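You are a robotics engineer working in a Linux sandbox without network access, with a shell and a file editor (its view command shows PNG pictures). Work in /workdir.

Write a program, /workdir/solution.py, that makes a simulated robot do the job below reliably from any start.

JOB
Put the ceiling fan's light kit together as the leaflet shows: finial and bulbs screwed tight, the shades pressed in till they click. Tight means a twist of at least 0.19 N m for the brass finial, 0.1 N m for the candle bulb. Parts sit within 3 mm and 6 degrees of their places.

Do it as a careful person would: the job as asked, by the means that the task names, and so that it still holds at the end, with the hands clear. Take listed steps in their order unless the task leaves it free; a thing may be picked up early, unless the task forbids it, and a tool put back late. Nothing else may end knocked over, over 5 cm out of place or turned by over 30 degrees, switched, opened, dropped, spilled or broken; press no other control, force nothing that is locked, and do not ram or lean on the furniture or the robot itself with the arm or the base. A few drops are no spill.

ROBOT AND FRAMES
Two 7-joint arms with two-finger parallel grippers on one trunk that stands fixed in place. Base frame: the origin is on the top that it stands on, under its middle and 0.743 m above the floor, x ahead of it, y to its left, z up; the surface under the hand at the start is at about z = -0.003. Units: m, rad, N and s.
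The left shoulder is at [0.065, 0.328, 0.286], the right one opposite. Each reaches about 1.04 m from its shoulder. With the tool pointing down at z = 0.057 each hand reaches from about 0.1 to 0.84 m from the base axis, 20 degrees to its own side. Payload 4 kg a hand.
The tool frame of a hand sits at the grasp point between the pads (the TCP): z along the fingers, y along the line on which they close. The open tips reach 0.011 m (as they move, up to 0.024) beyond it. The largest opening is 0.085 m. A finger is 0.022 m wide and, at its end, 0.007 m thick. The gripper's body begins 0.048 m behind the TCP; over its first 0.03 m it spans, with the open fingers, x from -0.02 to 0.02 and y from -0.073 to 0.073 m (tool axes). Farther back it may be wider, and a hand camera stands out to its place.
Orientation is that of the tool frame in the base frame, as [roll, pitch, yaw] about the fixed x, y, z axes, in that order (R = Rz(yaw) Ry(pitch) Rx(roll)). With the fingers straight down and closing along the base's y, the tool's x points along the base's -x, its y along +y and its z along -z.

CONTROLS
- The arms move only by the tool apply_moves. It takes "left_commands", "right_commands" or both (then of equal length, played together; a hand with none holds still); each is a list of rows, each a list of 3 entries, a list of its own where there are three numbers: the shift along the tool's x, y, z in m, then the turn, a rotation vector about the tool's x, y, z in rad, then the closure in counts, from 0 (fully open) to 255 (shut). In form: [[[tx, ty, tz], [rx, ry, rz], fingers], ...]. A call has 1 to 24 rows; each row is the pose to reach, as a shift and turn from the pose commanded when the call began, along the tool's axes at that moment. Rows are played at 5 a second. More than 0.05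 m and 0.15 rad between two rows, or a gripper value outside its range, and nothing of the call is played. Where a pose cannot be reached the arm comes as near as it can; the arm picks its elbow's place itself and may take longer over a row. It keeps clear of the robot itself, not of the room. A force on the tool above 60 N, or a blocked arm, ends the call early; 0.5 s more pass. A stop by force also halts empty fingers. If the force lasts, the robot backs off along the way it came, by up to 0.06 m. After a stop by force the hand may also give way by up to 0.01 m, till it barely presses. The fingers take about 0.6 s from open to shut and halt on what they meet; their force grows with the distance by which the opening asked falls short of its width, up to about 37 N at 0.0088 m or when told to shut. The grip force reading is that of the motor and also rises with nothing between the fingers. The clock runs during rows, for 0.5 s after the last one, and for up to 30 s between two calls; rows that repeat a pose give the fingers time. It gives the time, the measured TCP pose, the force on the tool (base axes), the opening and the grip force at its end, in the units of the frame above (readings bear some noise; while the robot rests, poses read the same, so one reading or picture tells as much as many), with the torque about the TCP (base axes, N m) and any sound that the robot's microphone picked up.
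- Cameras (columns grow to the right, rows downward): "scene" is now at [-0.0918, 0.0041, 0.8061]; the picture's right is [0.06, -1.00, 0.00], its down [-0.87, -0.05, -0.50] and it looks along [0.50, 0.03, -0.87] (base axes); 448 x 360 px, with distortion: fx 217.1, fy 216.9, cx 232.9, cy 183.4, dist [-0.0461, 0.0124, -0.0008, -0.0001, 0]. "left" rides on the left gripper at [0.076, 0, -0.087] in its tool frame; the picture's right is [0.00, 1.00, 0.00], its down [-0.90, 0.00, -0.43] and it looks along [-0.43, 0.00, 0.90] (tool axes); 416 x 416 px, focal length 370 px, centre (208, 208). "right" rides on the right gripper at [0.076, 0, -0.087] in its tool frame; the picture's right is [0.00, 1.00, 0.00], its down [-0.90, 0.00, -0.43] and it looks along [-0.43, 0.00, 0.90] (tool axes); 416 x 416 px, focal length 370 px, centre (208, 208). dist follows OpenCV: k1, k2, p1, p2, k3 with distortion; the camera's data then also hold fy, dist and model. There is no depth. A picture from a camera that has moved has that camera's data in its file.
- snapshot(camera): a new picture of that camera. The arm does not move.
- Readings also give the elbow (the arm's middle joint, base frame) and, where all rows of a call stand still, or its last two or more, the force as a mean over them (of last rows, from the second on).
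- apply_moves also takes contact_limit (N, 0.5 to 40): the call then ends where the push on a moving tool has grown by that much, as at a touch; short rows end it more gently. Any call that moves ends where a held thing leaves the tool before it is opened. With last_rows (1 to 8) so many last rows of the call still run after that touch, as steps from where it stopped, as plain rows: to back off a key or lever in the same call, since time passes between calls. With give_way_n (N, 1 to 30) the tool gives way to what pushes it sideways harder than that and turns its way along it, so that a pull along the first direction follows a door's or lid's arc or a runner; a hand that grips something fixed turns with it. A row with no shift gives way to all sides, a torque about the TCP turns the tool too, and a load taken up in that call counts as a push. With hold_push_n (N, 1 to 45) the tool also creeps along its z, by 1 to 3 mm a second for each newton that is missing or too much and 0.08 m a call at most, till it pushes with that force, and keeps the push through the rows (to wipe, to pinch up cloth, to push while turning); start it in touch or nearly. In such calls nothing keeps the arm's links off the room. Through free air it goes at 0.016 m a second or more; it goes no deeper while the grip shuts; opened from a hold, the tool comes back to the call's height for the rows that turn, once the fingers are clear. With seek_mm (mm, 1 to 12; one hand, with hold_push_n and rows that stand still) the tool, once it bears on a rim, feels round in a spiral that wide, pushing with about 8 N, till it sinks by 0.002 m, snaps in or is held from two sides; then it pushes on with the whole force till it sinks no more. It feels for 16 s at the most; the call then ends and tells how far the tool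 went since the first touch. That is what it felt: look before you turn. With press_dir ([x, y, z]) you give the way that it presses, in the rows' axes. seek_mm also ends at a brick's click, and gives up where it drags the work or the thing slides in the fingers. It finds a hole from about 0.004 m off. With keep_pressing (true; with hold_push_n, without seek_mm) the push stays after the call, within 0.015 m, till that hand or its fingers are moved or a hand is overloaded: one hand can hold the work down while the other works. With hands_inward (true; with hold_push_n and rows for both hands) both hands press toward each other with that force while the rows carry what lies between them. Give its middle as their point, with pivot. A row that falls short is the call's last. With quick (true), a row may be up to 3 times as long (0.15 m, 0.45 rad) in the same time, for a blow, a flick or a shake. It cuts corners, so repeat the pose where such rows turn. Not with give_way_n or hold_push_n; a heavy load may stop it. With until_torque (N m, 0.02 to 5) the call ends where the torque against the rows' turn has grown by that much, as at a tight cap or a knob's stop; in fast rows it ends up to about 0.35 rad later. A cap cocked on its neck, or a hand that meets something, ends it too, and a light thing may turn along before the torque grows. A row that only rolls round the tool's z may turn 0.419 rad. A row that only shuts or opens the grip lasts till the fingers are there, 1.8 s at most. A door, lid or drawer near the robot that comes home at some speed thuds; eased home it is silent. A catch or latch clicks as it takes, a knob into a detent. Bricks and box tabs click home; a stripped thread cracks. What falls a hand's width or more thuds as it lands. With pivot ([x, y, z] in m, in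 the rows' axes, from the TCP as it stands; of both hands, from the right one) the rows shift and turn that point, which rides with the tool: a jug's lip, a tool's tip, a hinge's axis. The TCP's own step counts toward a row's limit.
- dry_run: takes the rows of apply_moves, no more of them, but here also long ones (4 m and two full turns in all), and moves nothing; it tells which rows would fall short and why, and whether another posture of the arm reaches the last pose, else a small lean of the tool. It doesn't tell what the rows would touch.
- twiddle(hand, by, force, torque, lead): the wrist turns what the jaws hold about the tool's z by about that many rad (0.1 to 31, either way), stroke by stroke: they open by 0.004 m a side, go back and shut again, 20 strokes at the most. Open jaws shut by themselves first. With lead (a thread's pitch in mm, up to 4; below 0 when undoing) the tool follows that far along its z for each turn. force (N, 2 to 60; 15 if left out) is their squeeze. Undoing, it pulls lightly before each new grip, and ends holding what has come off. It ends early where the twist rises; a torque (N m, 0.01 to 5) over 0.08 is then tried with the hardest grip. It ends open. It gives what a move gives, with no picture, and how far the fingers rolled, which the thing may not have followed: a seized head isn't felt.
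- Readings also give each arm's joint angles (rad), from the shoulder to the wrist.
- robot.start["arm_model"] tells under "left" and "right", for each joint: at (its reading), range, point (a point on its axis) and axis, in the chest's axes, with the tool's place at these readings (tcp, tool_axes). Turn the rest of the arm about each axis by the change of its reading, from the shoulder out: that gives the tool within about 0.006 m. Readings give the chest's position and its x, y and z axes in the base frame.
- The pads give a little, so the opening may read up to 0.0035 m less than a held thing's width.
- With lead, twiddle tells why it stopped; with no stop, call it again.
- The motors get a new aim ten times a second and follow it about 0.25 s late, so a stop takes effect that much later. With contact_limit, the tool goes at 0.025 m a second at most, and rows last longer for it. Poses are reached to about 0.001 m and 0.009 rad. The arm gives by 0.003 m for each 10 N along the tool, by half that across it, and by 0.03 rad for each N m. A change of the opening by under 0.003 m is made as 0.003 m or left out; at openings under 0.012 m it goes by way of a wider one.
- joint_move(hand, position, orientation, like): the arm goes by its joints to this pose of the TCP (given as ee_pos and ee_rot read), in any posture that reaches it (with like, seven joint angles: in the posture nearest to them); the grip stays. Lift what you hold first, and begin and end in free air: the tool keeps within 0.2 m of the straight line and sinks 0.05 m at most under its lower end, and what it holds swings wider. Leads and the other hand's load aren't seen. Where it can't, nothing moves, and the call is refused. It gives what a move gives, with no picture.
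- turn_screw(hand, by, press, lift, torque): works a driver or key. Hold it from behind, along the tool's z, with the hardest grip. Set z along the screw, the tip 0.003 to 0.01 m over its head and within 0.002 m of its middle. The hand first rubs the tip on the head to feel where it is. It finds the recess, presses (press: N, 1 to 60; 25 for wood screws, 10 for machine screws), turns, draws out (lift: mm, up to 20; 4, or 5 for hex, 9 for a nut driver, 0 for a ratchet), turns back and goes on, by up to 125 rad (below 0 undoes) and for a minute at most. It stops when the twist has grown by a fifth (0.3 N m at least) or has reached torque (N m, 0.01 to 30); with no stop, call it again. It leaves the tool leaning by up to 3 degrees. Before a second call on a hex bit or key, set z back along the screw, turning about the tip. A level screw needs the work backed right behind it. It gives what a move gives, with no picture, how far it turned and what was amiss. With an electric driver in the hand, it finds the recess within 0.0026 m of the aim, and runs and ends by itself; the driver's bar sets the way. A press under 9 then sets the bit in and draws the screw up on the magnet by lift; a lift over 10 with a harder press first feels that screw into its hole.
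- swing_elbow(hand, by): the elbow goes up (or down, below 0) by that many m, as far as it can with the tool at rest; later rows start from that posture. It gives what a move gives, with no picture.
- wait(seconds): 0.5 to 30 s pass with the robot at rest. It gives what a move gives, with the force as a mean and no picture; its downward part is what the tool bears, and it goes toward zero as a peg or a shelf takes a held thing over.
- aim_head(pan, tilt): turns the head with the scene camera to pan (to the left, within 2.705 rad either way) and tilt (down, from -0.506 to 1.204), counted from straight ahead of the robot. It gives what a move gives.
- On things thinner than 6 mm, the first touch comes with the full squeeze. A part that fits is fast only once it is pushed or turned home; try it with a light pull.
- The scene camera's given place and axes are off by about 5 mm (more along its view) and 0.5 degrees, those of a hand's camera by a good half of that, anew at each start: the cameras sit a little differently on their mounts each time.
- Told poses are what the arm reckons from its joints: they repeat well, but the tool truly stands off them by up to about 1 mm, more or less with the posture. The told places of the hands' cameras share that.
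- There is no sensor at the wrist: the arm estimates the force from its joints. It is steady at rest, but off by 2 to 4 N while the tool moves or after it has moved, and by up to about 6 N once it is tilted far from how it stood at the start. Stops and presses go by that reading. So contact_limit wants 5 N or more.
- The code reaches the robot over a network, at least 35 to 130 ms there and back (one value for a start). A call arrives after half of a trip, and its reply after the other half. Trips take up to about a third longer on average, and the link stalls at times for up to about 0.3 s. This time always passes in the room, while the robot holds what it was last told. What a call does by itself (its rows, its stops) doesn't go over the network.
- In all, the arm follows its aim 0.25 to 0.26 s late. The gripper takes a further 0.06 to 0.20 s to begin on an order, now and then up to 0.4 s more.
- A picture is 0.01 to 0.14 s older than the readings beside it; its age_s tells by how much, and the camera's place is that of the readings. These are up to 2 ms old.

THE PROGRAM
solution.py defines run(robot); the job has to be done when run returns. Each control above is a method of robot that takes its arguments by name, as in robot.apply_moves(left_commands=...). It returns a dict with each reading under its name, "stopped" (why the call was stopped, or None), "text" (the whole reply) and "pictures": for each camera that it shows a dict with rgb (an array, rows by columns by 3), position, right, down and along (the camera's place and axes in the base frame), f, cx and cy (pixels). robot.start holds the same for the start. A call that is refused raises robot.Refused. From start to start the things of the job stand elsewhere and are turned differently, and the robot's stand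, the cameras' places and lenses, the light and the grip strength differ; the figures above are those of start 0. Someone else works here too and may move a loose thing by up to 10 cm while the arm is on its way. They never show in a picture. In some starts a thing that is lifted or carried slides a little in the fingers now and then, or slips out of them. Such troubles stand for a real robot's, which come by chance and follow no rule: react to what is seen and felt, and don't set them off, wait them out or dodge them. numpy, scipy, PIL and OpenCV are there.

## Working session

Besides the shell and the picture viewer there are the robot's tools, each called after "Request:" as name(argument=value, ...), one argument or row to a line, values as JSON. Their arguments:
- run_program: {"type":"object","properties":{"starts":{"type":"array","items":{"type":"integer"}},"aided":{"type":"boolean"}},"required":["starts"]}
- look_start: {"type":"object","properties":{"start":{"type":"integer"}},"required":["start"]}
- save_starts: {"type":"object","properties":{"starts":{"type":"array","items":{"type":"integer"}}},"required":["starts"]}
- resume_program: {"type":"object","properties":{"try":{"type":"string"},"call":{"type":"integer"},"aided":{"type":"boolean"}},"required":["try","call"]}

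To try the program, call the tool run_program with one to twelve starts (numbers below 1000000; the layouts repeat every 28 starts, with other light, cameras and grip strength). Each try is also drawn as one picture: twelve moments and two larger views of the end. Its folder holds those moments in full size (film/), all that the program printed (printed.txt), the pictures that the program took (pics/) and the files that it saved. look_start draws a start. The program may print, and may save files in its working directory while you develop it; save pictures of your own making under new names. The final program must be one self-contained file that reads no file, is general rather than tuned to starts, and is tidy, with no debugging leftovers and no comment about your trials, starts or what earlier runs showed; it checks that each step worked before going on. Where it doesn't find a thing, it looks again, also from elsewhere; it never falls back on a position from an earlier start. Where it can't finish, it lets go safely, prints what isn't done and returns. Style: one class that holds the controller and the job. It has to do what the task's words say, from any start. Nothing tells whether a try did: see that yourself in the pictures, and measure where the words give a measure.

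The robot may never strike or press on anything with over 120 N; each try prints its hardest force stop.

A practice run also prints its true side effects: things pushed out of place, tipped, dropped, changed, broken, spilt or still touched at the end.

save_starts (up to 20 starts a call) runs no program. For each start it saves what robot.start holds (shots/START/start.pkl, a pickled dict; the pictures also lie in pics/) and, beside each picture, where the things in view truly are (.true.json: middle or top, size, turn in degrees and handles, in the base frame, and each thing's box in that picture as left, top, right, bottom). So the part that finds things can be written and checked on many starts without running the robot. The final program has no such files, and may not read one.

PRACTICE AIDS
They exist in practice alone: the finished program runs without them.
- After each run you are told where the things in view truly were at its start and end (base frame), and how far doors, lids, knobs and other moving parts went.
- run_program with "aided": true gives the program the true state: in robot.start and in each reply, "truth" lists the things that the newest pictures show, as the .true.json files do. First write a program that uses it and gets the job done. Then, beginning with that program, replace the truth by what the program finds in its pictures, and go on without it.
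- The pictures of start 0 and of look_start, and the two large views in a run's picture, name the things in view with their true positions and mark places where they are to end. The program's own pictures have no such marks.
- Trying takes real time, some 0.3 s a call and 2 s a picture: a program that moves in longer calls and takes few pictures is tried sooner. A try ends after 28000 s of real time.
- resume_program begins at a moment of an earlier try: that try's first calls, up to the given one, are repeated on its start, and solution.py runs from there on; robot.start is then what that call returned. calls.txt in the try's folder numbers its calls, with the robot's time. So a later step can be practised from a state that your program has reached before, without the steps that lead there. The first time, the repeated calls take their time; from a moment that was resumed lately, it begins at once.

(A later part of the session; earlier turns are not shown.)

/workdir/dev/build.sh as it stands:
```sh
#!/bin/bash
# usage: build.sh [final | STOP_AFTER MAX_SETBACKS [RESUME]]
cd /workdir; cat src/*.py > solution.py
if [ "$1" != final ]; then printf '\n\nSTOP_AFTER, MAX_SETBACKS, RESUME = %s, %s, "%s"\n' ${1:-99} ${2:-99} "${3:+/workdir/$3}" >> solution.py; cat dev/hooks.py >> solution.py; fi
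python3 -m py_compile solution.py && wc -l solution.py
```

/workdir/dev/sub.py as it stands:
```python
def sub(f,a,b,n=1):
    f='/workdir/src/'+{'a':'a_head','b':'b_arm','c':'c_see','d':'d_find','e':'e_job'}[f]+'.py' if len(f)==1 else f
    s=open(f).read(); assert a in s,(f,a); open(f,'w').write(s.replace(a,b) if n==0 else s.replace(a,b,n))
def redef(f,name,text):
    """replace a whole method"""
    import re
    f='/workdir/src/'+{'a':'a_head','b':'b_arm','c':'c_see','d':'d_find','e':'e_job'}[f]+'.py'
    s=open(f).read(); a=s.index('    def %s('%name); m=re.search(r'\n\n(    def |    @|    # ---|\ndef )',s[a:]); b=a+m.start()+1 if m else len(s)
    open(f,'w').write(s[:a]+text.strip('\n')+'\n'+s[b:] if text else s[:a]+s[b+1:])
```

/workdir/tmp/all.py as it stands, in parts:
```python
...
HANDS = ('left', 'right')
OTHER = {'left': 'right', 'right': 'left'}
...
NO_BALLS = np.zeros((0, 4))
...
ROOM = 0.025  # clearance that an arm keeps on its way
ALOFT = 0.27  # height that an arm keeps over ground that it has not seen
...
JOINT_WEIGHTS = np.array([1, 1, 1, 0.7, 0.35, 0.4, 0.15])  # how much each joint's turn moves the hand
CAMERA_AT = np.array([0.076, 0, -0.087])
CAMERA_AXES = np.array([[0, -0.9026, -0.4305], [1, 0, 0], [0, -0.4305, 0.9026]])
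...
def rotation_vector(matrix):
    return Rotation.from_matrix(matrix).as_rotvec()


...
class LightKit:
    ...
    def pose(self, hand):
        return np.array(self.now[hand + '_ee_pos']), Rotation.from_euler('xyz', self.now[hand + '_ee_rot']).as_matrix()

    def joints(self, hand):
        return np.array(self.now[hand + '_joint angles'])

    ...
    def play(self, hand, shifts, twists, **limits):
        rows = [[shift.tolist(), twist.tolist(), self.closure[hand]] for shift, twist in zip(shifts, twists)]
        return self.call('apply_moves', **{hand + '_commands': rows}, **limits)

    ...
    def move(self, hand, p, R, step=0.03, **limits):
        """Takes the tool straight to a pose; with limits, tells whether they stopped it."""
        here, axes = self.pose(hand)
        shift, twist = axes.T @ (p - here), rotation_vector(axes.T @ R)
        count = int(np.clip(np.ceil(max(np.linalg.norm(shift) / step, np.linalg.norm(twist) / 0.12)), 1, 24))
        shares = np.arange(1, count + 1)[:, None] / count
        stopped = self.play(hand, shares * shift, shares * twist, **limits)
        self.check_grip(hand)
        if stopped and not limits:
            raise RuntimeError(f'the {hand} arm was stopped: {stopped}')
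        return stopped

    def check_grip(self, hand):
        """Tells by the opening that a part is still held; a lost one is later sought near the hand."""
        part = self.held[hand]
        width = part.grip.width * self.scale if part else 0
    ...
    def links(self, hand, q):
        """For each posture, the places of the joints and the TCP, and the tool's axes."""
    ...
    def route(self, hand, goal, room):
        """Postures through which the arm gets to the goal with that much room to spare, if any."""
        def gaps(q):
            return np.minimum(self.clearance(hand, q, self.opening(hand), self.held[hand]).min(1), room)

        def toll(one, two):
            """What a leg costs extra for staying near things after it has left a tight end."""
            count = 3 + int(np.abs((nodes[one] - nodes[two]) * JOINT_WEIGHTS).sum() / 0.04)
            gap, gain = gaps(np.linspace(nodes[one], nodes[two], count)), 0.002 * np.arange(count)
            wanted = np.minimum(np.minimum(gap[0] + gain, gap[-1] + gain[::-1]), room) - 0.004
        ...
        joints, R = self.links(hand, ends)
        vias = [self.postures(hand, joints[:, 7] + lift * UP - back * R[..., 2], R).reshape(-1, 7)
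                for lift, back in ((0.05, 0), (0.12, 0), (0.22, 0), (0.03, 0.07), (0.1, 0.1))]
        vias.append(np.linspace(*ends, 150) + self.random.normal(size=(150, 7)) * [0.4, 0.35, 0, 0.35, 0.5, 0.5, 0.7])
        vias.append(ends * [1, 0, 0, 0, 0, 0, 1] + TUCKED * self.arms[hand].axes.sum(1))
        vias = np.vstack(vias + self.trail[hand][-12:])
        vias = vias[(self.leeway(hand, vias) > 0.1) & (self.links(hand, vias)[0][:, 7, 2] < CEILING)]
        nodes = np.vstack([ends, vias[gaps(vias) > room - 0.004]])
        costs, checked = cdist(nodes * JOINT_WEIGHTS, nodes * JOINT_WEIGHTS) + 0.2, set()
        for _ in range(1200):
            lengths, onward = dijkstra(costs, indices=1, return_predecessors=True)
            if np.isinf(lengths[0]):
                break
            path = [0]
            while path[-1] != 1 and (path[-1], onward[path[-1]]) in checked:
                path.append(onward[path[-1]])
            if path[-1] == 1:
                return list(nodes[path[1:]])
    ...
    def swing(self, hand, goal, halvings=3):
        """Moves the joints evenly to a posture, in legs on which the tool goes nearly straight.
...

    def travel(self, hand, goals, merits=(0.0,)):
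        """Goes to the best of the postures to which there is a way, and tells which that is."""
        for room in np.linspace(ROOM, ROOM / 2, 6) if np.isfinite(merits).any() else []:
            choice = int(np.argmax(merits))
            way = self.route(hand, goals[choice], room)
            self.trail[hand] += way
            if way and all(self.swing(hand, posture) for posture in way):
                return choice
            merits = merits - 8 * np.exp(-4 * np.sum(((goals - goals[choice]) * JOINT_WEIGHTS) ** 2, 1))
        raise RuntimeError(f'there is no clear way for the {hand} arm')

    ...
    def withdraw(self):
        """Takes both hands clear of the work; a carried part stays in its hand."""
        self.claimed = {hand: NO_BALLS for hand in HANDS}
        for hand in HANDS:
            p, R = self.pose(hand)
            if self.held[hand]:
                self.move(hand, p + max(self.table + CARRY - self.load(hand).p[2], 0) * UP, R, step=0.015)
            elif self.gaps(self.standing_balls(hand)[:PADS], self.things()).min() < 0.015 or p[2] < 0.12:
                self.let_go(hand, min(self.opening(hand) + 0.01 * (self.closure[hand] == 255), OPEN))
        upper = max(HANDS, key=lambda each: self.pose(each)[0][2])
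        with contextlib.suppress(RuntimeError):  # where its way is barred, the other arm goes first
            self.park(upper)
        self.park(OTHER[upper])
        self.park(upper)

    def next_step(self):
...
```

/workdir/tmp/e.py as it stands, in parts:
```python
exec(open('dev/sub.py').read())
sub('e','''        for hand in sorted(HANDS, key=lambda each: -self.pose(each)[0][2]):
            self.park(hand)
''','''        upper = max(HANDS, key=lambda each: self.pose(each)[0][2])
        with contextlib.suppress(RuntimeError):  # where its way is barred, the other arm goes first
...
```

View /workdir/tmp/v.png

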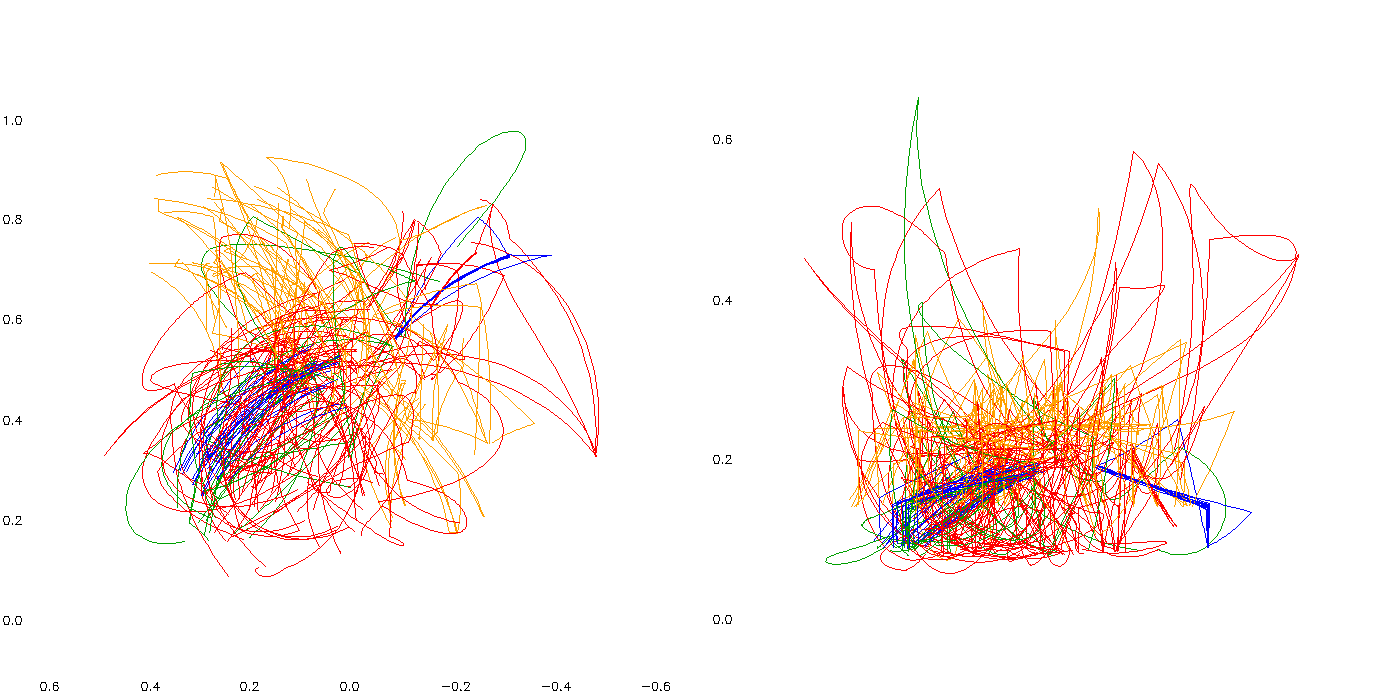

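```bash
cd /workdir && cat > tmp/ed.py <<'E'
exec(open('dev/sub.py').read())
sub('b','''        stopped = self.play(hand, shares * shift, shares * twist, **limits)
        self.check_grip(hand)
        if stopped and not limits:
            raise RuntimeError(f'the {hand} arm was stopped: {stopped}')
        return stopped
''','''        stopped = self.play(hand, shares * shift, shares * twist, **limits)
        self.check_move(hand, None if limits else stopped)
        return stopped

    def check_move(self, hand, stopped):
        self.check_grip(hand)
        if stopped:
            raise RuntimeError(f'the {hand} arm was stopped: {stopped}')
''')
sub('b','''                self.check_grip(hand)
                if stopped:
                    raise RuntimeError(f'the {hand} arm was stopped: {stopped}')
                return np.abs''','''                self.check_move(hand, stopped)
                return np.abs''')
sub('b','''    def travel(self, hand''','''    def glide(self, hand, way):
        """Leads a loaded hand row by row through postures, since a joint move may swing the load wide.

        Tells whether it got there: the robot may bend the wrist another way.
        """
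        ends = np.array([self.joints(hand), *way])
        counts = np.ceil(np.abs(np.diff(ends, axis=0)) @ ROWS_PER_RAD).astype(int)
        q = np.vstack([np.linspace(one, two, count + 2)[1:] for one, two, count in zip(ends, way, counts)])
        for postures in np.array_split(q, 1 + len(q) // 16):
            (p, axes), (joints, R) = self.pose(hand), self.links(hand, postures)
            self.check_move(hand, self.play(hand, (joints[:, 7] - p) @ axes, rotation_vector(axes.T @ R)))
            if np.abs(self.joints(hand) - postures[-1])[3:].max() > 0.7:
                return False
        return True

    def travel(self, hand''')
sub('b','''            if way and all(self.swing(hand, posture) for posture in way):
''','''            if way and (self.glide(hand, way) if self.held[hand] else all(self.swing(hand, q) for q in way)):
''')
sub('b','''        costs, checked = cdist(nodes * JOINT_WEIGHTS, nodes * JOINT_WEIGHTS) + 0.2, set()
''','''        lofty = 4 * np.maximum(self.links(hand, nodes)[0][:, 7, 2] - ALOFT, 0) * bool(self.held[hand])
        costs, checked = cdist(nodes * JOINT_WEIGHTS, nodes * JOINT_WEIGHTS) + 0.2 + lofty + lofty[:, None], set()
''')
sub('b','''        """Postures through which the arm gets to the goal with that much room to spare, if any."""''',
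'''        """Postures through which the arm gets to the goal with that much room to spare, if any; a load stays low."""''')
redef('b','park','''
    def park(self, hand, patient=True):
        """Takes an arm up and out to its own side; where its way is barred, the other arm goes first."""
        arm = self.arms[hand]
        rest = np.array([0.55 * np.sign(arm.base[1]), -0.1, 0, 1.5, 0, 1.6, 0]) * arm.axes.sum(1)
        rest[6] = np.clip(self.joints(hand)[6], -2, 2)
        self.claimed[hand] = NO_BALLS
        if np.abs(self.joints(hand) - rest).max() > 0.2:
            if patient and not self.route(hand, rest, ROOM):
                self.park(OTHER[hand], patient=False)
            self.travel(hand, rest[None])
''')
sub('e','''        upper = max(HANDS, key=lambda each: self.pose(each)[0][2])
        with contextlib.suppress(RuntimeError):  # where its way is barred, the other arm goes first
            self.park(upper)
        self.park(OTHER[upper])
        self.park(upper)
''','''        for hand in sorted(HANDS, key=lambda each: -self.pose(each)[0][2]):
            self.park(hand)
''')
sub('a','''CAMERA_AT =''','''ROWS_PER_RAD = np.array([24, 24, 17, 17, 8, 8, 8])  # into how many rows each joint's turn is cut
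CAMERA_AT =''')
E
python3 tmp/ed.py && dev/build.sh 99 14 && awk 'length>120' src/*.py; for s in 280 283 284; do grep -n -B8 "no clear way" runs/054_start$s/trace.txt | cut -c1-170 | head -12; done
```

```text
1532 solution.py
707-1250.5   111   #456 apply r [0.3282, 0.0167, 0.1251]  F[1.8, -0.6, -1.0] M-0.15 w0.0408 rows4  
708-1250.5   111  snap left v92 [ 0.389 -0.129  0.417] [-0.08  0.25 -0.96]
709-1250.5   112  fitter <fitter [0.4297 0.0144 0.049 ] [0.75 0.66 0.  ] 0.68> [v92] [ 0.   0.  -0.2]
710-1250.5   112  gauge <bulb [ 0.3638 -0.0443  0.0907] [-0.    0.01  1.  ] 0.72> 2 [v92] -> True
711-1250.5   112  has_dropped <bulb [ 0.3638 -0.0443  0.0907] [-0.    0.01  1.  ] 0.72> 2 -> True
712-1250.5   112 STEP at call 457 scale 0.934 table -0.0018
713-1250.5   112 >screw bulb 2
714-1250.5   112  >hold_fitter 2 [ 0.3638 -0.0439  0.1102] 0.0434
715:1250.5   120   !hold_fitter RuntimeError('there is no clear way for the right arm')
716:1250.5   120  !screw RuntimeError('there is no clear way for the right arm')
411- 666.7    80      off [ 0.2 -0.6 -1.8]
412- 666.7    80  snap left v57 [ 0.537 -0.115  0.328] [-0.4   0.29 -0.87]
413- 666.7    81  fitter <fitter [0.4657 0.0485 0.049 ] [0.39 0.92 0.  ] 0.76> [v57] [ 0. -0. -0.]
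414- 666.7    81  gauge <bulb [ 0.4295 -0.0367  0.096 ] [-0.01  0.01  1.  ] 0.80> 2 [v57] -> True
415- 666.7    81  has_dropped <bulb [ 0.4295 -0.0367  0.096 ] [-0.01  0.01  1.  ] 0.80> 2 -> True
416- 666.7    81 STEP at call 263 scale 0.980 table -0.0011
417- 666.7    81 >screw bulb 2
418- 666.7    81  >hold_fitter 2 [ 0.4295 -0.0364  0.1151] 0.0449
419: 666.7    83   !hold_fitter RuntimeError('there is no clear way for the right arm')
420: 666.7    83  !screw RuntimeError('there is no clear way for the right arm')
215- 350.5    59   #132 apply l [0.372, -0.0228, 0.1377]  F[0.9, 0.5, 1.9] M0.04 w0.0355 rows5  
216- 350.5    59  snap right v36 [0.424 0.158 0.36 ] [-0.   -0.5  -0.87]
217- 350.5    59  fitter <fitter [0.4244 0.0083 0.0497] [0.67 0.74 0.  ] 0.68> [v36] [ 0.  -0.  -0.1]
218- 350.5    59  gauge <finial [0.4247 0.0082 0.091 ] [-0.  0.  1.] 0.53> None [v36] -> True
219- 350.5    59  has_dropped <finial [0.4247 0.0082 0.091 ] [-0.  0.  1.] 0.53> None -> True
220- 350.5    59 STEP at call 133 scale 0.945 table -0.0006
221- 350.5    59 >screw finial None
222- 350.5    59  >hold_fitter None [0.4244 0.0083 0.1026] 0.0379
223: 350.5    64   !hold_fitter RuntimeError('there is no clear way for the left arm')
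224: 350.5    64  !screw RuntimeError('there is no clear way for the left arm')
```

```bash
cd /workdir && python3 - <<'E'
exec(open('dev/sub.py').read())
sub('b','for postures in np.array_split','for batch in np.array_split')
sub('b','self.links(hand, postures)','self.links(hand, batch)')
sub('b','- postures[-1])','- batch[-1])')
E
dev/build.sh 99 14; df -h /workdir | tail -1
```

```text
1532 solution.py
/dev/vda        252G   13G   69G  16% /
```

Request:
run_program(
  starts=[280,292,296,297,298,299,300,301,302,303,304,305],
)

```text
start 280: the program ran to its end; ended at 2049 s after 840 calls; force stops 0; side effects: none; picture: runs/059_start280/film.png
truly, at the start (base frame, m): fan light fitter middle [0.435, 0.011, 0.037], turned 92.0 degrees; brass centre cover middle [0.293, 0.255, 0.013], turned 175.0 degrees; brass finial middle [0.177, 0.279, 0.013], turned 144.0 degrees; candle bulb middle [0.205, 0.163, 0.017], turned 116.0 degrees; candle bulb middle [0.201, 0.024, 0.012], turned 24.0 degrees; candle bulb middle [0.22, 0.2, 0.044], turned 175.0 degrees; candle bulb middle [0.245, 0.123, 0.018], turned -149.0 degrees; amber tulip shade middle [0.866, 0.186, 0.042], turned 103.0 degrees; amber tulip shade middle [0.721, 0.211, 0.042], turned 172.0 degrees; amber tulip shade middle [0.838, 0.039, 0.042], turned 129.0 degrees; amber tulip shade middle [0.705, 0.094, 0.042], turned 172.0 degrees; fan light leaflet middle [0.412, -0.238, 0.13], turned 175.0 degrees; bulb board middle [0.252, 0.183, 0.008], turned 175.0 degrees
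truly, at the end (base frame, m): fan light fitter middle [0.422, 0.014, 0.037], turned 89.0 degrees; brass centre cover middle [0.422, 0.013, 0.053], turned 165.0 degrees; brass finial middle [0.422, 0.014, 0.08], turned 104.0 degrees; candle bulb middle [0.358, -0.048, 0.084], turned 101.0 degrees; candle bulb middle [0.484, -0.049, 0.084], turned -161.0 degrees; candle bulb middle [0.485, 0.076, 0.084], turned -106.0 degrees; candle bulb middle [0.36, 0.077, 0.084], turned 146.0 degrees; amber tulip shade middle [0.358, -0.048, 0.076], turned 176.0 degrees; amber tulip shade middle [0.484, -0.049, 0.076], turned 114.0 degrees; amber tulip shade middle [0.36, 0.077, 0.076], turned 55.0 degrees; amber tulip shade middle [0.485, 0.076, 0.076], turned -140.0 degrees; keep carton short first flap middle [0.397, -0.547, 0.153], turned to 182.5 degrees (shut 0.0, open 190.0); keep carton long front flap middle [0.223, -0.738, 0.203], turned to 132.6 degrees (shut 0.0, open 190.0)
truly, parts that move: keep carton short first flap turns from 0 (shut) to 190 (open) degrees: 182.5 at the start, 182.5 to 182.5 on the way, 182.5 at the end; keep carton long rear flap turns from 0 (shut) to 190 (open) degrees: 176.9 at the start, 176.9 to 176.9 on the way, 176.9 at the end; keep carton long front flap turns from 0 (shut) to 190 (open) degrees: 132.6 at the start, 132.6 to 132.6 on the way, 132.6 at the end
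Setback: the finial does not go in.
The light kit is put together.
t 2049.3 cpu 183 calls 840 pics 158 undone [] MB 263

start 292: the program ran to its end; ended at 2100 s after 786 calls; force stops 0; side effects: none; picture: runs/059_start292/film.png
truly, at the start (base frame, m): fan light fitter middle [0.531, 0.192, 0.038], turned -55.0 degrees; brass centre cover middle [0.297, 0.357, 0.014], turned -174.0 degrees; brass finial middle [0.225, 0.339, 0.015], turned -11.0 degrees; candle bulb middle [0.32, 0.26, 0.018], turned 68.0 degrees; candle bulb middle [0.438, 0.159, 0.012], turned 166.0 degrees; candle bulb middle [0.214, 0.259, 0.018], turned 86.0 degrees; candle bulb middle [0.2, 0.185, 0.018], turned 103.0 degrees; amber tulip shade middle [0.872, 0.41, 0.045], turned 66.0 degrees; amber tulip shade middle [0.725, 0.374, 0.045], turned -173.0 degrees; amber tulip shade middle [0.88, 0.25, 0.045], turned -175.0 degrees; amber tulip shade middle [0.769, 0.112, 0.03], turned 20.0 degrees; fan light leaflet middle [0.533, -0.08, 0.13], turned -169.0 degrees; bulb board middle [0.27, 0.275, 0.008], turned -174.0 degrees
truly, at the end (base frame, m): fan light fitter middle [0.52, 0.232, 0.038], turned -92.0 degrees; brass centre cover middle [0.52, 0.232, 0.055], turned 105.0 degrees; brass finial middle [0.52, 0.232, 0.083], turned -3.0 degrees; candle bulb middle [0.583, 0.165, 0.088], turned -22.0 degrees; candle bulb middle [0.456, 0.299, 0.088], turned 82.0 degrees; candle bulb middle [0.453, 0.169, 0.088], turned 176.0 degrees; candle bulb middle [0.587, 0.295, 0.088], turned 129.0 degrees; amber tulip shade middle [0.583, 0.165, 0.079], turned -73.0 degrees; amber tulip shade middle [0.587, 0.295, 0.079], turned -161.0 degrees; amber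 tulip shade middle [0.456, 0.299, 0.079], turned -7.0 degrees; amber tulip shade middle [0.453, 0.169, 0.079], turned 95.0 degrees; keep carton long front flap middle [0.423, -0.649, 0.184], turned to 157.1 degrees (shut 0.0, open 190.0); keep carton short first flap middle [0.569, -0.424, 0.167], turned to 169.5 degrees (shut 0.0, open 190.0)
truly, parts that move: keep carton short first flap turns from 0 (shut) to 190 (open) degrees: 169.5 at the start, 169.5 to 169.5 on the way, 169.5 at the end; keep carton long front flap turns from 0 (shut) to 190 (open) degrees: 157.1 at the start, 157.1 to 157.1 on the way, 157.1 at the end; keep carton long rear flap turns from 0 (shut) to 190 (open) degrees: 174.7 at the start, 174.7 to 174.7 on the way, 174.7 at the end
Setback: there is no clear way for the left arm.
Setback: the fitter is not where it was.
The light kit is put together.
t 2100.3 cpu 179 calls 786 pics 143 undone [] MB 268

start 296: the program ran to its end; ended at 2314 s after 548 calls; force stops 1, the hardest at 60 N; side effects: fanlight small tipped; fanlight finial on the floor; fanlight bulb2 on the floor; picture: runs/059_start296/film.png
truly, at the start (base frame, m): fan light fitter middle [0.515, 0.088, 0.039], turned -62.0 degrees; brass centre cover middle [0.325, 0.273, 0.014], turned 180.0 degrees; brass finial middle [0.243, 0.274, 0.021], turned 180.0 degrees; candle bulb middle [0.324, 0.21, 0.046], turned 180.0 degrees; candle bulb middle [0.324, 0.137, 0.046], turned 180.0 degrees; candle bulb middle [0.217, 0.205, 0.019], turned 107.0 degrees; candle bulb middle [0.247, 0.045, 0.013], turned 145.0 degrees; amber tulip shade middle [0.907, 0.268, 0.045], turned -151.0 degrees; amber tulip shade middle [0.738, 0.278,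 0.045], turned 97.0 degrees; amber tulip shade middle [0.869, 0.108, 0.045], turned 165.0 degrees; amber tulip shade middle [0.751, 0.152, 0.045], turned 178.0 degrees; fan light leaflet middle [0.46, -0.191, 0.13], turned -173.0 degrees; bulb board middle [0.289, 0.196, 0.008], turned 180.0 degrees
truly, at the end (base frame, m): fan light fitter middle [0.333, 0.113, 0.039], turned 119.0 degrees; brass centre cover middle [0.332, 0.114, 0.055], turned 82.0 degrees; candle bulb middle [0.42, 0.25, 0.013], turned 111.0 degrees; candle bulb middle [0.665, 0.15, 0.013], turned -33.0 degrees; candle bulb middle [0.231, 0.055, 0.013], turned 160.0 degrees; amber tulip shade middle [0.907, 0.268, 0.045], turned -151.0 degrees; amber tulip shade middle [0.738, 0.278, 0.045], turned 97.0 degrees; amber tulip shade middle [0.869, 0.108, 0.045], turned 165.0 degrees; amber tulip shade middle [0.751, 0.152, 0.045], turned 178.0 degrees; keep carton short first flap middle [0.452, -0.558, 0.15], turned to 190.0 degrees (shut 0.0, open 190.0); keep carton long front flap middle [0.302, -0.785, 0.195], turned to 150.2 degrees (shut 0.0, open 190.0)
truly, parts that move: keep carton short first flap turns from 0 (shut) to 190 (open) degrees: 180.9 at the start, 180.9 to 190 on the way, 190 at the end; keep carton long front flap turns from 0 (shut) to 190 (open) degrees: 150.2 at the start, 150.2 to 150.2 on the way, 150.2 at the end; keep carton long rear flap turns from 0 (shut) to 190 (open) degrees: 164.5 at the start, 164.5 to 164.5 on the way, 164.5 at the end
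Setback: the finial is not to be made out in the hand.
Setback: the fitter is not where it was.
Setback: the fitter is not where it was.
Setback: the fitter is not where it was.
Setback: the fitter is not where it was.
Setback: the finial is not between the fingers.
Setback: no finial is to be seen.
Setback: the left arm was stopped: stopped (left hand): the force on the tool passed its limit at 60 N (the readings are from after the stop); the commanded pose is now the measured one.
Setback: the fitter is not to be seen.
Setback: the fitter is not to be seen.
Not done: finial, bulb, bulb, bulb, bulb, shade, shade, shade, shade.
t 2314.3 cpu 741 calls 548 pics 170 undone ['finial', 'bulb', 'bulb', 'bulb', 'bulb', 'shade', 'shade', 'shade', 'shade'] MB 266

start 297: the program ran to its end; ended at 1858 s after 732 calls; force stops 0; side effects: none; picture: runs/059_start297/film.png
truly, at the start (base frame, m): fan light fitter middle [0.484, 0.073, 0.035], turned -178.0 degrees; brass centre cover middle [0.248, 0.293, 0.011], turned -178.0 degrees; brass finial middle [0.168, 0.291, 0.017], turned -178.0 degrees; candle bulb middle [0.25, 0.23, 0.043], turned -178.0 degrees; candle bulb middle [0.252, 0.158, 0.043], turned -178.0 degrees; candle bulb middle [0.012, 0.237, 0.01], turned 159.0 degrees; candle bulb middle [0.178, 0.105, 0.016], turned -142.0 degrees; amber tulip shade middle [0.84, 0.294, 0.041], turned 103.0 degrees; amber tulip shade middle [0.667, 0.295, 0.041], turned -178.0 degrees; amber tulip shade middle [0.696, 0.028, 0.035], turned 85.0 degrees; amber tulip shade middle [0.671, 0.162, 0.041], turned -178.0 degrees; fan light leaflet middle [0.555, -0.173, 0.127], turned 172.0 degrees; shade board middle [0.736, 0.23, -0.002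], turned -178.0 degrees; bulb board middle [0.216, 0.215, 0.005], turned -178.0 degrees
truly, at the end (base frame, m): fan light fitter middle [0.479, 0.061, 0.035], turned -172.0 degrees; brass centre cover middle [0.479, 0.062, 0.051], turned 157.0 degrees; brass finial middle [0.479, 0.061, 0.079], turned 158.0 degrees; candle bulb middle [0.406, 0.115, 0.084], turned -166.0 degrees; candle bulb middle [0.533, 0.133, 0.084], turned 104.0 degrees; candle bulb middle [0.424, -0.011, 0.084], turned -5.0 degrees; candle bulb middle [0.551, 0.007, 0.084], turned 172.0 degrees; amber tulip shade middle [0.424, -0.011, 0.076], turned -63.0 degrees; amber tulip shade middle [0.551, 0.007, 0.076], turned 167.0 degrees; amber tulip shade middle [0.406, 0.115, 0.076], turned -21.0 degrees; amber tulip shade middle [0.533, 0.133, 0.076], turned 136.0 degrees; keep carton short first flap middle [0.446, -0.489, 0.149], turned to 187.7 degrees (shut 0.0, open 190.0); keep carton long front flap middle [0.288, -0.703, 0.201], turned to 138.4 degrees (shut 0.0, open 190.0); keep carton long rear flap middle [0.615, -0.694, 0.203], turned to 136.1 degrees (shut 0.0, open 190.0)
truly, parts that move: keep carton short first flap turns from 0 (shut) to 190 (open) degrees: 187.7 at the start, 187.7 to 187.7 on the way, 187.7 at the end; keep carton long rear flap turns from 0 (shut) to 190 (open) degrees: 136.1 at the start, 136.1 to 136.1 on the way, 136.1 at the end; keep carton long front flap turns from 0 (shut) to 190 (open) degrees: 138.4 at the start, 138.4 to 138.4 on the way, 138.4 at the end
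Setback: the finial is not between the fingers.
Setback: the fitter is not where it was.
The light kit is put together.
t 1857.5 cpu 175 calls 731 pics 145 undone [] MB 250

start 298: the program ran to its end; ended at 1755 s after 689 calls; force stops 0; side effects: none; picture: runs/059_start298/film.png
truly, at the start (base frame, m): fan light fitter middle [0.509, 0.078, 0.036], turned 177.0 degrees; brass centre cover middle [0.318, 0.269, 0.012], turned 168.0 degrees; brass finial middle [0.252, 0.275, 0.014], turned -8.0 degrees; candle bulb middle [0.278, 0.217, 0.017], turned -28.0 degrees; candle bulb middle [0.201, -0.011, 0.011], turned -78.0 degrees; candle bulb middle [0.24, 0.224, 0.043], turned 168.0 degrees; candle bulb middle [0.35, 0.095, 0.011], turned -71.0 degrees; amber tulip shade middle [0.921, 0.284, 0.042], turned -153.0 degrees; amber tulip shade middle [0.766, 0.237, 0.042], turned -107.0 degrees; amber tulip shade middle [0.77, -0.012, 0.036], turned -151.0 degrees; amber tulip shade middle [0.753, 0.127, 0.042], turned 173.0 degrees; fan light leaflet middle [0.463, -0.22, 0.129], turned 175.0 degrees; bulb board middle [0.269, 0.203, 0.007], turned 168.0 degrees
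truly, at the end (base frame, m): fan light fitter middle [0.572, 0.144, 0.036], turned 119.0 degrees; brass centre cover middle [0.573, 0.144, 0.052], turned 95.0 degrees; brass finial middle [0.572, 0.144, 0.078], turned 59.0 degrees; candle bulb middle [0.488, 0.168, 0.083], turned -123.0 degrees; candle bulb middle [0.596, 0.228, 0.083], turned 109.0 degrees; candle bulb middle [0.656, 0.121, 0.083], turned 21.0 degrees; candle bulb middle [0.548, 0.06, 0.083], turned 39.0 degrees; amber tulip shade middle [0.548, 0.06, 0.075], turned 87.0 degrees; amber tulip shade middle [0.596, 0.228, 0.075], turned -166.0 degrees; amber tulip shade middle [0.488, 0.168, 0.075], turned 119.0 degrees; amber tulip shade middle [0.656, 0.121, 0.075], turned 130.0 degrees; keep carton short first flap middle [0.429, -0.536, 0.184], turned to 141.3 degrees (shut 0.0, open 190.0); keep carton long front flap middle [0.255, -0.705, 0.186], turned to 143.6 degrees (shut 0.0, open 190.0)
truly, parts that move: keep carton short first flap turns from 0 (shut) to 190 (open) degrees: 141.3 at the start, 141.3 to 141.3 on the way, 141.3 at the end; keep carton long front flap turns from 0 (shut) to 190 (open) degrees: 143.6 at the start, 143.6 to 143.6 on the way, 143.6 at the end
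Setback: the left arm was stopped: stopped (left hand): the held thing left the tool; the commanded pose is now the measured one.
Setback: the fitter is not where it was.
The light kit is put together.
t 1754.9 cpu 183 calls 686 pics 137 undone [] MB 261

start 299: the program ran to its end; ended at 1799 s after 704 calls; force stops 0; side effects: none; picture: runs/059_start299/film.png
truly, at the start (base frame, m): fan light fitter middle [0.505, 0.09, 0.035], turned -5.0 degrees; brass centre cover middle [0.338, 0.3, 0.009], turned 177.0 degrees; brass finial middle [0.239, 0.301, 0.011], turned 59.0 degrees; candle bulb middle [0.334, 0.232, 0.043], turned 177.0 degrees; candle bulb middle [0.282, 0.143, 0.014], turned 167.0 degrees; candle bulb middle [0.224, 0.23, 0.013], turned -32.0 degrees; candle bulb middle [0.228, 0.172, 0.013], turned -22.0 degrees; amber tulip shade middle [0.862, 0.235, 0.041], turned -4.0 degrees; amber tulip shade middle [0.752, 0.244, 0.041], turned -177.0 degrees; amber tulip shade middle [0.884, 0.126, 0.041], turned -177.0 degrees; amber tulip shade middle [0.759, 0.119, 0.041], turned -177.0 degrees; fan light leaflet middle [0.426, -0.214, 0.124], turned 180.0 degrees; bulb board middle [0.296, 0.219, 0.002], turned 177.0 degrees
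truly, at the end (base frame, m): fan light fitter middle [0.505, 0.089, 0.035], turned -11.0 degrees; brass centre cover middle [0.505, 0.088, 0.052], turned 157.0 degrees; brass finial middle [0.505, 0.089, 0.082], turned 112.0 degrees; candle bulb middle [0.586, 0.144, 0.087], turned -71.0 degrees; candle bulb middle [0.56, 0.008, 0.087], turned 117.0 degrees; candle bulb middle [0.451, 0.17, 0.087], turned -32.0 degrees; candle bulb middle [0.424, 0.035, 0.087], turned 60.0 degrees; amber tulip shade middle [0.56, 0.008, 0.079], turned -109.0 degrees; amber tulip shade middle [0.451, 0.17, 0.079], turned -83.0 degrees; amber tulip shade middle [0.424, 0.035, 0.079], turned 77.0 degrees; amber tulip shade middle [0.586, 0.144, 0.079], turned 109.0 degrees; keep carton short first flap middle [0.442, -0.513, 0.188], turned to 150.1 degrees (shut 0.0, open 190.0); keep carton long front flap middle [0.241, -0.703, 0.163], turned to 179.5 degrees (shut 0.0, open 190.0)
truly, parts that move: keep carton short first flap turns from 0 (shut) to 190 (open) degrees: 150.1 at the start, 150.1 to 150.1 on the way, 150.1 at the end; keep carton long front flap turns from 0 (shut) to 190 (open) degrees: 179.5 at the start, 179.5 to 179.5 on the way, 179.5 at the end
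The light kit is put together.
t 1798.9 cpu 161 calls 700 pics 131 undone [] MB 265

start 300: the program ran to its end; ended at 1943 s after 760 calls; force stops 0; side effects: none; picture: runs/059_start300/film.png
truly, at the start (base frame, m): fan light fitter middle [0.527, 0.023, 0.036], turned 110.0 degrees; brass centre cover middle [0.331, 0.275, 0.011], turned -29.0 degrees; brass finial middle [0.255, 0.27, 0.017], turned 177.0 degrees; candle bulb middle [0.17, 0.246, 0.01], turned 137.0 degrees; candle bulb middle [0.366, 0.122, 0.016], turned -98.0 degrees; candle bulb middle [0.344, 0.169, 0.016], turned -140.0 degrees; candle bulb middle [0.219, 0.081, 0.016], turned 37.0 degrees; amber tulip shade middle [0.936, 0.222, 0.042], turned 6.0 degrees; amber tulip shade middle [0.756, 0.23, 0.042], turned 177.0 degrees; amber tulip shade middle [0.898, 0.051, 0.042], turned -120.0 degrees; amber tulip shade middle [0.729, -0.057, 0.029], turned -10.0 degrees; fan light leaflet middle [0.462, -0.245, 0.126], turned -178.0 degrees; bulb board middle [0.299, 0.187, 0.005], turned 177.0 degrees
truly, at the end (base frame, m): fan light fitter middle [0.522, 0.024, 0.036], turned 103.0 degrees; brass centre cover middle [0.522, 0.025, 0.053], turned -61.0 degrees; brass finial middle [0.522, 0.024, 0.081], turned 142.0 degrees; candle bulb middle [0.472, -0.056, 0.086], turned -65.0 degrees; candle bulb middle [0.441, 0.073, 0.086], turned 102.0 degrees; candle bulb middle [0.602, -0.026, 0.086], turned -57.0 degrees; candle bulb middle [0.571, 0.104, 0.086], turned -169.0 degrees; amber tulip shade middle [0.441, 0.073, 0.078], turned -112.0 degrees; amber tulip shade middle [0.571, 0.104, 0.078], turned 141.0 degrees; amber tulip shade middle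 [0.602, -0.026, 0.078], turned 150.0 degrees; amber tulip shade middle [0.472, -0.056, 0.078], turned 75.0 degrees; keep carton short first flap middle [0.472, -0.55, 0.195], turned to 136.8 degrees (shut 0.0, open 190.0); keep carton long front flap middle [0.294, -0.733, 0.188], turned to 150.2 degrees (shut 0.0, open 190.0)
truly, parts that move: keep carton short first flap turns from 0 (shut) to 190 (open) degrees: 136.8 at the start, 136.8 to 136.8 on the way, 136.8 at the end; keep carton long front flap turns from 0 (shut) to 190 (open) degrees: 150.2 at the start, 150.2 to 150.2 on the way, 150.2 at the end
The light kit is put together.
t 1943.4 cpu 156 calls 760 pics 141 undone [] MB 265

start 301: the program ran to its end; ended at 1866 s after 707 calls; force stops 0; side effects: none; picture: runs/059_start301/film.png
truly, at the start (base frame, m): fan light fitter middle [0.472, 0.063, 0.038], turned -7.0 degrees; brass centre cover middle [0.298, 0.297, 0.013], turned 175.0 degrees; brass finial middle [0.171, 0.212, 0.015], turned 126.0 degrees; candle bulb middle [0.3, 0.181, 0.017], turned 162.0 degrees; candle bulb middle [0.192, 0.32, 0.017], turned 22.0 degrees; candle bulb middle [0.216, 0.2, 0.017], turned 57.0 degrees; candle bulb middle [0.309, 0.092, 0.017], turned -29.0 degrees; amber tulip shade middle [0.846, 0.219, 0.044], turned 0.0 degrees; amber tulip shade middle [0.703, 0.265, 0.044], turned -41.0 degrees; amber tulip shade middle [0.85, 0.087, 0.044], turned -122.0 degrees; amber tulip shade middle [0.703, 0.116, 0.044], turned 175.0 degrees; fan light leaflet middle [0.352, -0.174, 0.128], turned 166.0 degrees; bulb board middle [0.255, 0.217, 0.006], turned 175.0 degrees
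truly, at the end (base frame, m): fan light fitter middle [0.476, 0.065, 0.038], turned -14.0 degrees; brass centre cover middle [0.477, 0.065, 0.056], turned 138.0 degrees; brass finial middle [0.476, 0.065, 0.085], turned -66.0 degrees; candle bulb middle [0.527, -0.018, 0.09], turned -131.0 degrees; candle bulb middle [0.393, 0.015, 0.09], turned 38.0 degrees; candle bulb middle [0.426, 0.148, 0.09], turned -65.0 degrees; candle bulb middle [0.559, 0.116, 0.09], turned 126.0 degrees; amber tulip shade middle [0.527, -0.018, 0.082], turned -120.0 degrees; amber tulip shade middle [0.426, 0.148, 0.082], turned 33.0 degrees; amber tulip shade middle [0.393, 0.015, 0.082], turned 90.0 degrees; amber tulip shade middle [0.559, 0.116, 0.082], turned -141.0 degrees; keep carton short first flap middle [0.407, -0.51, 0.176], turned to 162.1 degrees (shut 0.0, open 190.0); keep carton long front flap middle [0.212, -0.702, 0.155], turned to 187.0 degrees (shut 0.0, open 190.0); keep carton long rear flap middle [0.568, -0.731, 0.166], turned to 176.0 degrees (shut 0.0, open 190.0)
truly, parts that move: keep carton short first flap turns from 0 (shut) to 190 (open) degrees: 162.1 at the start, 162.1 to 162.1 on the way, 162.1 at the end; keep carton long front flap turns from 0 (shut) to 190 (open) degrees: 187 at the start, 187 to 187 on the way, 187 at the end; keep carton long rear flap turns from 0 (shut) to 190 (open) degrees: 176 at the start, 176 to 176 on the way, 176 at the end
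The light kit is put together.
t 1865.6 cpu 175 calls 707 pics 138 undone [] MB 250

start 302: the program ran to its end; ended at 1791 s after 689 calls; force stops 0; side effects: none; picture: runs/059_start302/film.png
truly, at the start (base frame, m): fan light fitter middle [0.503, 0.182, 0.037], turned -171.0 degrees; brass centre cover middle [0.295, 0.339, 0.012], turned -175.0 degrees; brass finial middle [0.14, 0.301, 0.008], turned -46.0 degrees; candle bulb middle [0.237, 0.233, 0.017], turned 108.0 degrees; candle bulb middle [0.244, 0.136, 0.016], turned -40.0 degrees; candle bulb middle [0.173, 0.2, 0.01], turned 174.0 degrees; candle bulb middle [0.304, 0.122, 0.014], turned -123.0 degrees; amber tulip shade middle [0.876, 0.37, 0.043], turned -135.0 degrees; amber tulip shade middle [0.71, 0.359, 0.043], turned -70.0 degrees; amber tulip shade middle [0.866, 0.242, 0.043], turned -1.0 degrees; amber tulip shade middle [0.738, 0.251, 0.043], turned -175.0 degrees; fan light leaflet middle [0.537, -0.114, 0.127], turned -173.0 degrees; bulb board middle [0.267, 0.255, 0.006], turned -175.0 degrees
truly, at the end (base frame, m): fan light fitter middle [0.5, 0.184, 0.037], turned -174.0 degrees; brass centre cover middle [0.5, 0.184, 0.054], turned 122.0 degrees; brass finial middle [0.5, 0.184, 0.083], turned -73.0 degrees; candle bulb middle [0.44, 0.111, 0.088], turned 171.0 degrees; candle bulb middle [0.427, 0.244, 0.088], turned 149.0 degrees; candle bulb middle [0.559, 0.257, 0.088], turned 77.0 degrees; candle bulb middle [0.573, 0.124, 0.088], turned 122.0 degrees; amber tulip shade middle [0.44, 0.111, 0.079], turned 73.0 degrees; amber tulip shade middle [0.559, 0.257, 0.079], turned -130.0 degrees; amber tulip shade middle [0.427, 0.244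, 0.079], turned -151.0 degrees; amber tulip shade middle [0.573, 0.124, 0.079], turned 121.0 degrees; keep carton short first flap middle [0.544, -0.454, 0.196], turned to 133.3 degrees (shut 0.0, open 190.0); keep carton long front flap middle [0.387, -0.657, 0.153], turned to 185.2 degrees (shut 0.0, open 190.0)
truly, parts that move: keep carton short first flap turns from 0 (shut) to 190 (open) degrees: 133.3 at the start, 133.3 to 133.3 on the way, 133.3 at the end; keep carton long front flap turns from 0 (shut) to 190 (open) degrees: 185.2 at the start, 185.2 to 185.2 on the way, 185.2 at the end; keep carton long rear flap turns from 0 (shut) to 190 (open) degrees: 166.1 at the start, 166.1 to 166.1 on the way, 166.1 at the end
The light kit is put together.
t 1791.2 cpu 144 calls 689 pics 128 undone [] MB 267

start 303: the program ran to its end; ended at 1915 s after 758 calls; force stops 0; side effects: none; picture: runs/059_start303/film.png
truly, at the start (base frame, m): fan light fitter middle [0.501, 0.039, 0.031], turned 65.0 degrees; brass centre cover middle [0.326, 0.285, 0.008], turned 174.0 degrees; brass finial middle [0.247, 0.294, 0.014], turned 174.0 degrees; candle bulb middle [0.319, 0.224, 0.039], turned 174.0 degrees; candle bulb middle [0.144, 0.047, 0.006], turned 59.0 degrees; candle bulb middle [0.217, 0.195, 0.012], turned 84.0 degrees; candle bulb middle [0.264, -0.041, 0.006], turned -111.0 degrees; amber tulip shade middle [0.889, 0.245, 0.038], turned -33.0 degrees; amber tulip shade middle [0.733, 0.222, 0.038], turned 90.0 degrees; amber tulip shade middle [0.859, 0.113, 0.038], turned 176.0 degrees; amber tulip shade middle [0.737, -0.03, 0.024], turned 11.0 degrees; fan light leaflet middle [0.539, -0.219, 0.124], turned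 178.0 degrees; bulb board middle [0.284, 0.213, 0.002], turned 174.0 degrees
truly, at the end (base frame, m): fan light fitter middle [0.497, 0.039, 0.031], turned 60.0 degrees; brass centre cover middle [0.497, 0.038, 0.047], turned 141.0 degrees; brass finial middle [0.497, 0.039, 0.074], turned 112.0 degrees; candle bulb middle [0.582, 0.063, 0.079], turned -155.0 degrees; candle bulb middle [0.52, -0.047, 0.079], turned 53.0 degrees; candle bulb middle [0.473, 0.125, 0.079], turned 7.0 degrees; candle bulb middle [0.411, 0.015, 0.079], turned 20.0 degrees; amber tulip shade middle [0.473, 0.125, 0.071], turned -136.0 degrees; amber tulip shade middle [0.582, 0.063, 0.071], turned 45.0 degrees; amber tulip shade middle [0.52, -0.047, 0.071], turned 120.0 degrees; amber tulip shade middle [0.411, 0.015, 0.071], turned 45.0 degrees; keep carton short first flap middle [0.441, -0.512, 0.202], turned to 138.8 degrees (shut 0.0, open 190.0); keep carton long front flap middle [0.242, -0.703, 0.182], turned to 165.1 degrees (shut 0.0, open 190.0)
truly, parts that move: keep carton short first flap turns from 0 (shut) to 190 (open) degrees: 138.8 at the start, 138.8 to 138.8 on the way, 138.8 at the end; keep carton long front flap turns from 0 (shut) to 190 (open) degrees: 165.1 at the start, 165.1 to 165.1 on the way, 165.1 at the end; keep carton long rear flap turns from 0 (shut) to 190 (open) degrees: 183.5 at the start, 183.5 to 183.5 on the way, 183.5 at the end
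The light kit is put together.
t 1914.8 cpu 203 calls 757 pics 148 undone [] MB 266

start 304: the program ran to its end; ended at 1642 s after 683 calls; force stops 0; side effects: none; picture: runs/059_start304/film.png
truly, at the start (base frame, m): fan light fitter middle [0.525, 0.12, 0.034], turned 158.0 degrees; brass centre cover middle [0.318, 0.315, 0.011], turned 177.0 degrees; brass finial middle [0.212, 0.316, 0.013], turned -171.0 degrees; candle bulb middle [0.325, 0.214, 0.015], turned 134.0 degrees; candle bulb middle [0.239, 0.063, 0.01], turned 74.0 degrees; candle bulb middle [0.249, 0.258, 0.042], turned 177.0 degrees; candle bulb middle [0.246, 0.188, 0.042], turned 177.0 degrees; amber tulip shade middle [0.88, 0.354, 0.04], turned -122.0 degrees; amber tulip shade middle [0.731, 0.337, 0.04], turned 163.0 degrees; amber tulip shade middle [0.848, 0.202, 0.04], turned 178.0 degrees; amber tulip shade middle [0.74, 0.21, 0.04], turned 81.0 degrees; fan light leaflet middle [0.449, -0.152, 0.128], turned -169.0 degrees; bulb board middle [0.282, 0.242, 0.005], turned 177.0 degrees
truly, at the end (base frame, m): fan light fitter middle [0.522, 0.122, 0.034], turned 154.0 degrees; brass centre cover middle [0.522, 0.122, 0.05], turned 159.0 degrees; brass finial middle [0.522, 0.122, 0.076], turned 43.0 degrees; candle bulb middle [0.439, 0.094, 0.081], turned -35.0 degrees; candle bulb middle [0.549, 0.039, 0.081], turned 107.0 degrees; candle bulb middle [0.494, 0.205, 0.081], turned 173.0 degrees; candle bulb middle [0.604, 0.15, 0.081], turned 171.0 degrees; amber tulip shade middle [0.439, 0.094, 0.073], turned 69.0 degrees; amber tulip shade middle [0.494, 0.205, 0.073], turned 76.0 degrees; amber tulip shade middle [0.549, 0.039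, 0.073], turned 86.0 degrees; amber tulip shade middle [0.604, 0.15, 0.073], turned 24.0 degrees; keep carton short first flap middle [0.514, -0.483, 0.19], turned to 140.8 degrees (shut 0.0, open 190.0); keep carton long front flap middle [0.35, -0.681, 0.179], turned to 158.4 degrees (shut 0.0, open 190.0)
truly, parts that move: keep carton short first flap turns from 0 (shut) to 190 (open) degrees: 140.8 at the start, 140.8 to 140.8 on the way, 140.8 at the end; keep carton long front flap turns from 0 (shut) to 190 (open) degrees: 158.4 at the start, 158.4 to 158.4 on the way, 158.4 at the end; keep carton long rear flap turns from 0 (shut) to 190 (open) degrees: 186.3 at the start, 186.3 to 186.3 on the way, 186.3 at the end
The light kit is put together.
t 1641.7 cpu 147 calls 683 pics 131 undone [] MB 252

start 305: the program ran to its end; ended at 1427 s after 464 calls; force stops 0; side effects: none; picture: runs/059_start305/film.png
truly, at the start (base frame, m): fan light fitter middle [0.431, 0.034, 0.035], turned -5.0 degrees; brass centre cover middle [0.277, 0.261, 0.011], turned 177.0 degrees; brass finial middle [0.197, 0.265, 0.018], turned 177.0 degrees; candle bulb middle [0.262, 0.155, 0.016], turned 17.0 degrees; candle bulb middle [0.263, 0.086, 0.016], turned 171.0 degrees; candle bulb middle [0.09, 0.169, 0.01], turned 13.0 degrees; candle bulb middle [0.201, 0.13, 0.043], turned 177.0 degrees; amber tulip shade middle [0.862, 0.203, 0.041], turned 166.0 degrees; amber tulip shade middle [0.739, 0.222, 0.041], turned -80.0 degrees; amber tulip shade middle [0.82, 0.09, 0.041], turned 177.0 degrees; amber tulip shade middle [0.716, -0.032, 0.035], turned -98.0 degrees; fan light leaflet middle [0.549, -0.237, 0.128], turned -172.0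 degrees; bulb board middle [0.239, 0.186, 0.006], turned 177.0 degrees; shade board middle [0.758, 0.159, -0.002], turned 177.0 degrees
truly, at the end (base frame, m): fan light fitter middle [0.614, -0.036, 0.035], turned 66.0 degrees; brass centre cover middle [0.615, -0.036, 0.052], turned -141.0 degrees; brass finial middle [0.614, -0.036, 0.079], turned 32.0 degrees; candle bulb middle [0.699, -0.003, 0.088], turned -75.0 degrees; candle bulb middle [0.264, 0.098, 0.016], turned 86.0 degrees; candle bulb middle [0.53, -0.068, 0.084], turned 72.0 degrees; candle bulb middle [0.582, 0.049, 0.084], turned -83.0 degrees; amber tulip shade middle [0.741, 0.222, 0.041], turned -80.0 degrees; amber tulip shade middle [0.822, 0.09, 0.041], turned 177.0 degrees; amber tulip shade middle [0.743, -0.041, 0.035], turned -90.0 degrees; keep carton short first flap middle [0.411, -0.555, 0.184], turned to 143.3 degrees (shut 0.0, open 190.0); fan light leaflet middle [0.549, -0.238, 0.128], turned -172.0 degrees; keep carton long front flap middle [0.249, -0.736, 0.196], turned to 132.2 degrees (shut 0.0, open 190.0); keep carton long rear flap middle [0.567, -0.753, 0.176], turned to 157.4 degrees (shut 0.0, open 190.0)
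truly, parts that move: keep carton short first flap turns from 0 (shut) to 190 (open) degrees: 143.3 at the start, 143.3 to 143.3 on the way, 143.3 at the end; keep carton long rear flap turns from 0 (shut) to 190 (open) degrees: 157.4 at the start, 157.4 to 157.4 on the way, 157.4 at the end; keep carton long front flap turns from 0 (shut) to 190 (open) degrees: 132.2 at the start, 132.2 to 132.2 on the way, 132.2 at the end
Setback: the fitter is not where it was.
Setback: the fitter is not to be seen.
Setback: the fitter is not to be seen.
Setback: the fitter is not to be seen.
Setback: the fitter is not to be seen.
Setback: the fitter is not to be seen.
Setback: the fitter is not to be seen.
Setback: the fitter is not to be seen.
Setback: the fitter is not to be seen.
Setback: the fitter is not to be seen.
Setback: the fitter is not to be seen.
Setback: the fitter is not to be seen.
Setback: the fitter is not to be seen.
Setback: the fitter is not to be seen.
Setback: the fitter is not to be seen.
stopped early
t 1426.8 cpu 260 calls 464 pics 106 undone ['bulb', 'bulb', 'shade', 'shade', 'shade', 'shade'] MB 265
```

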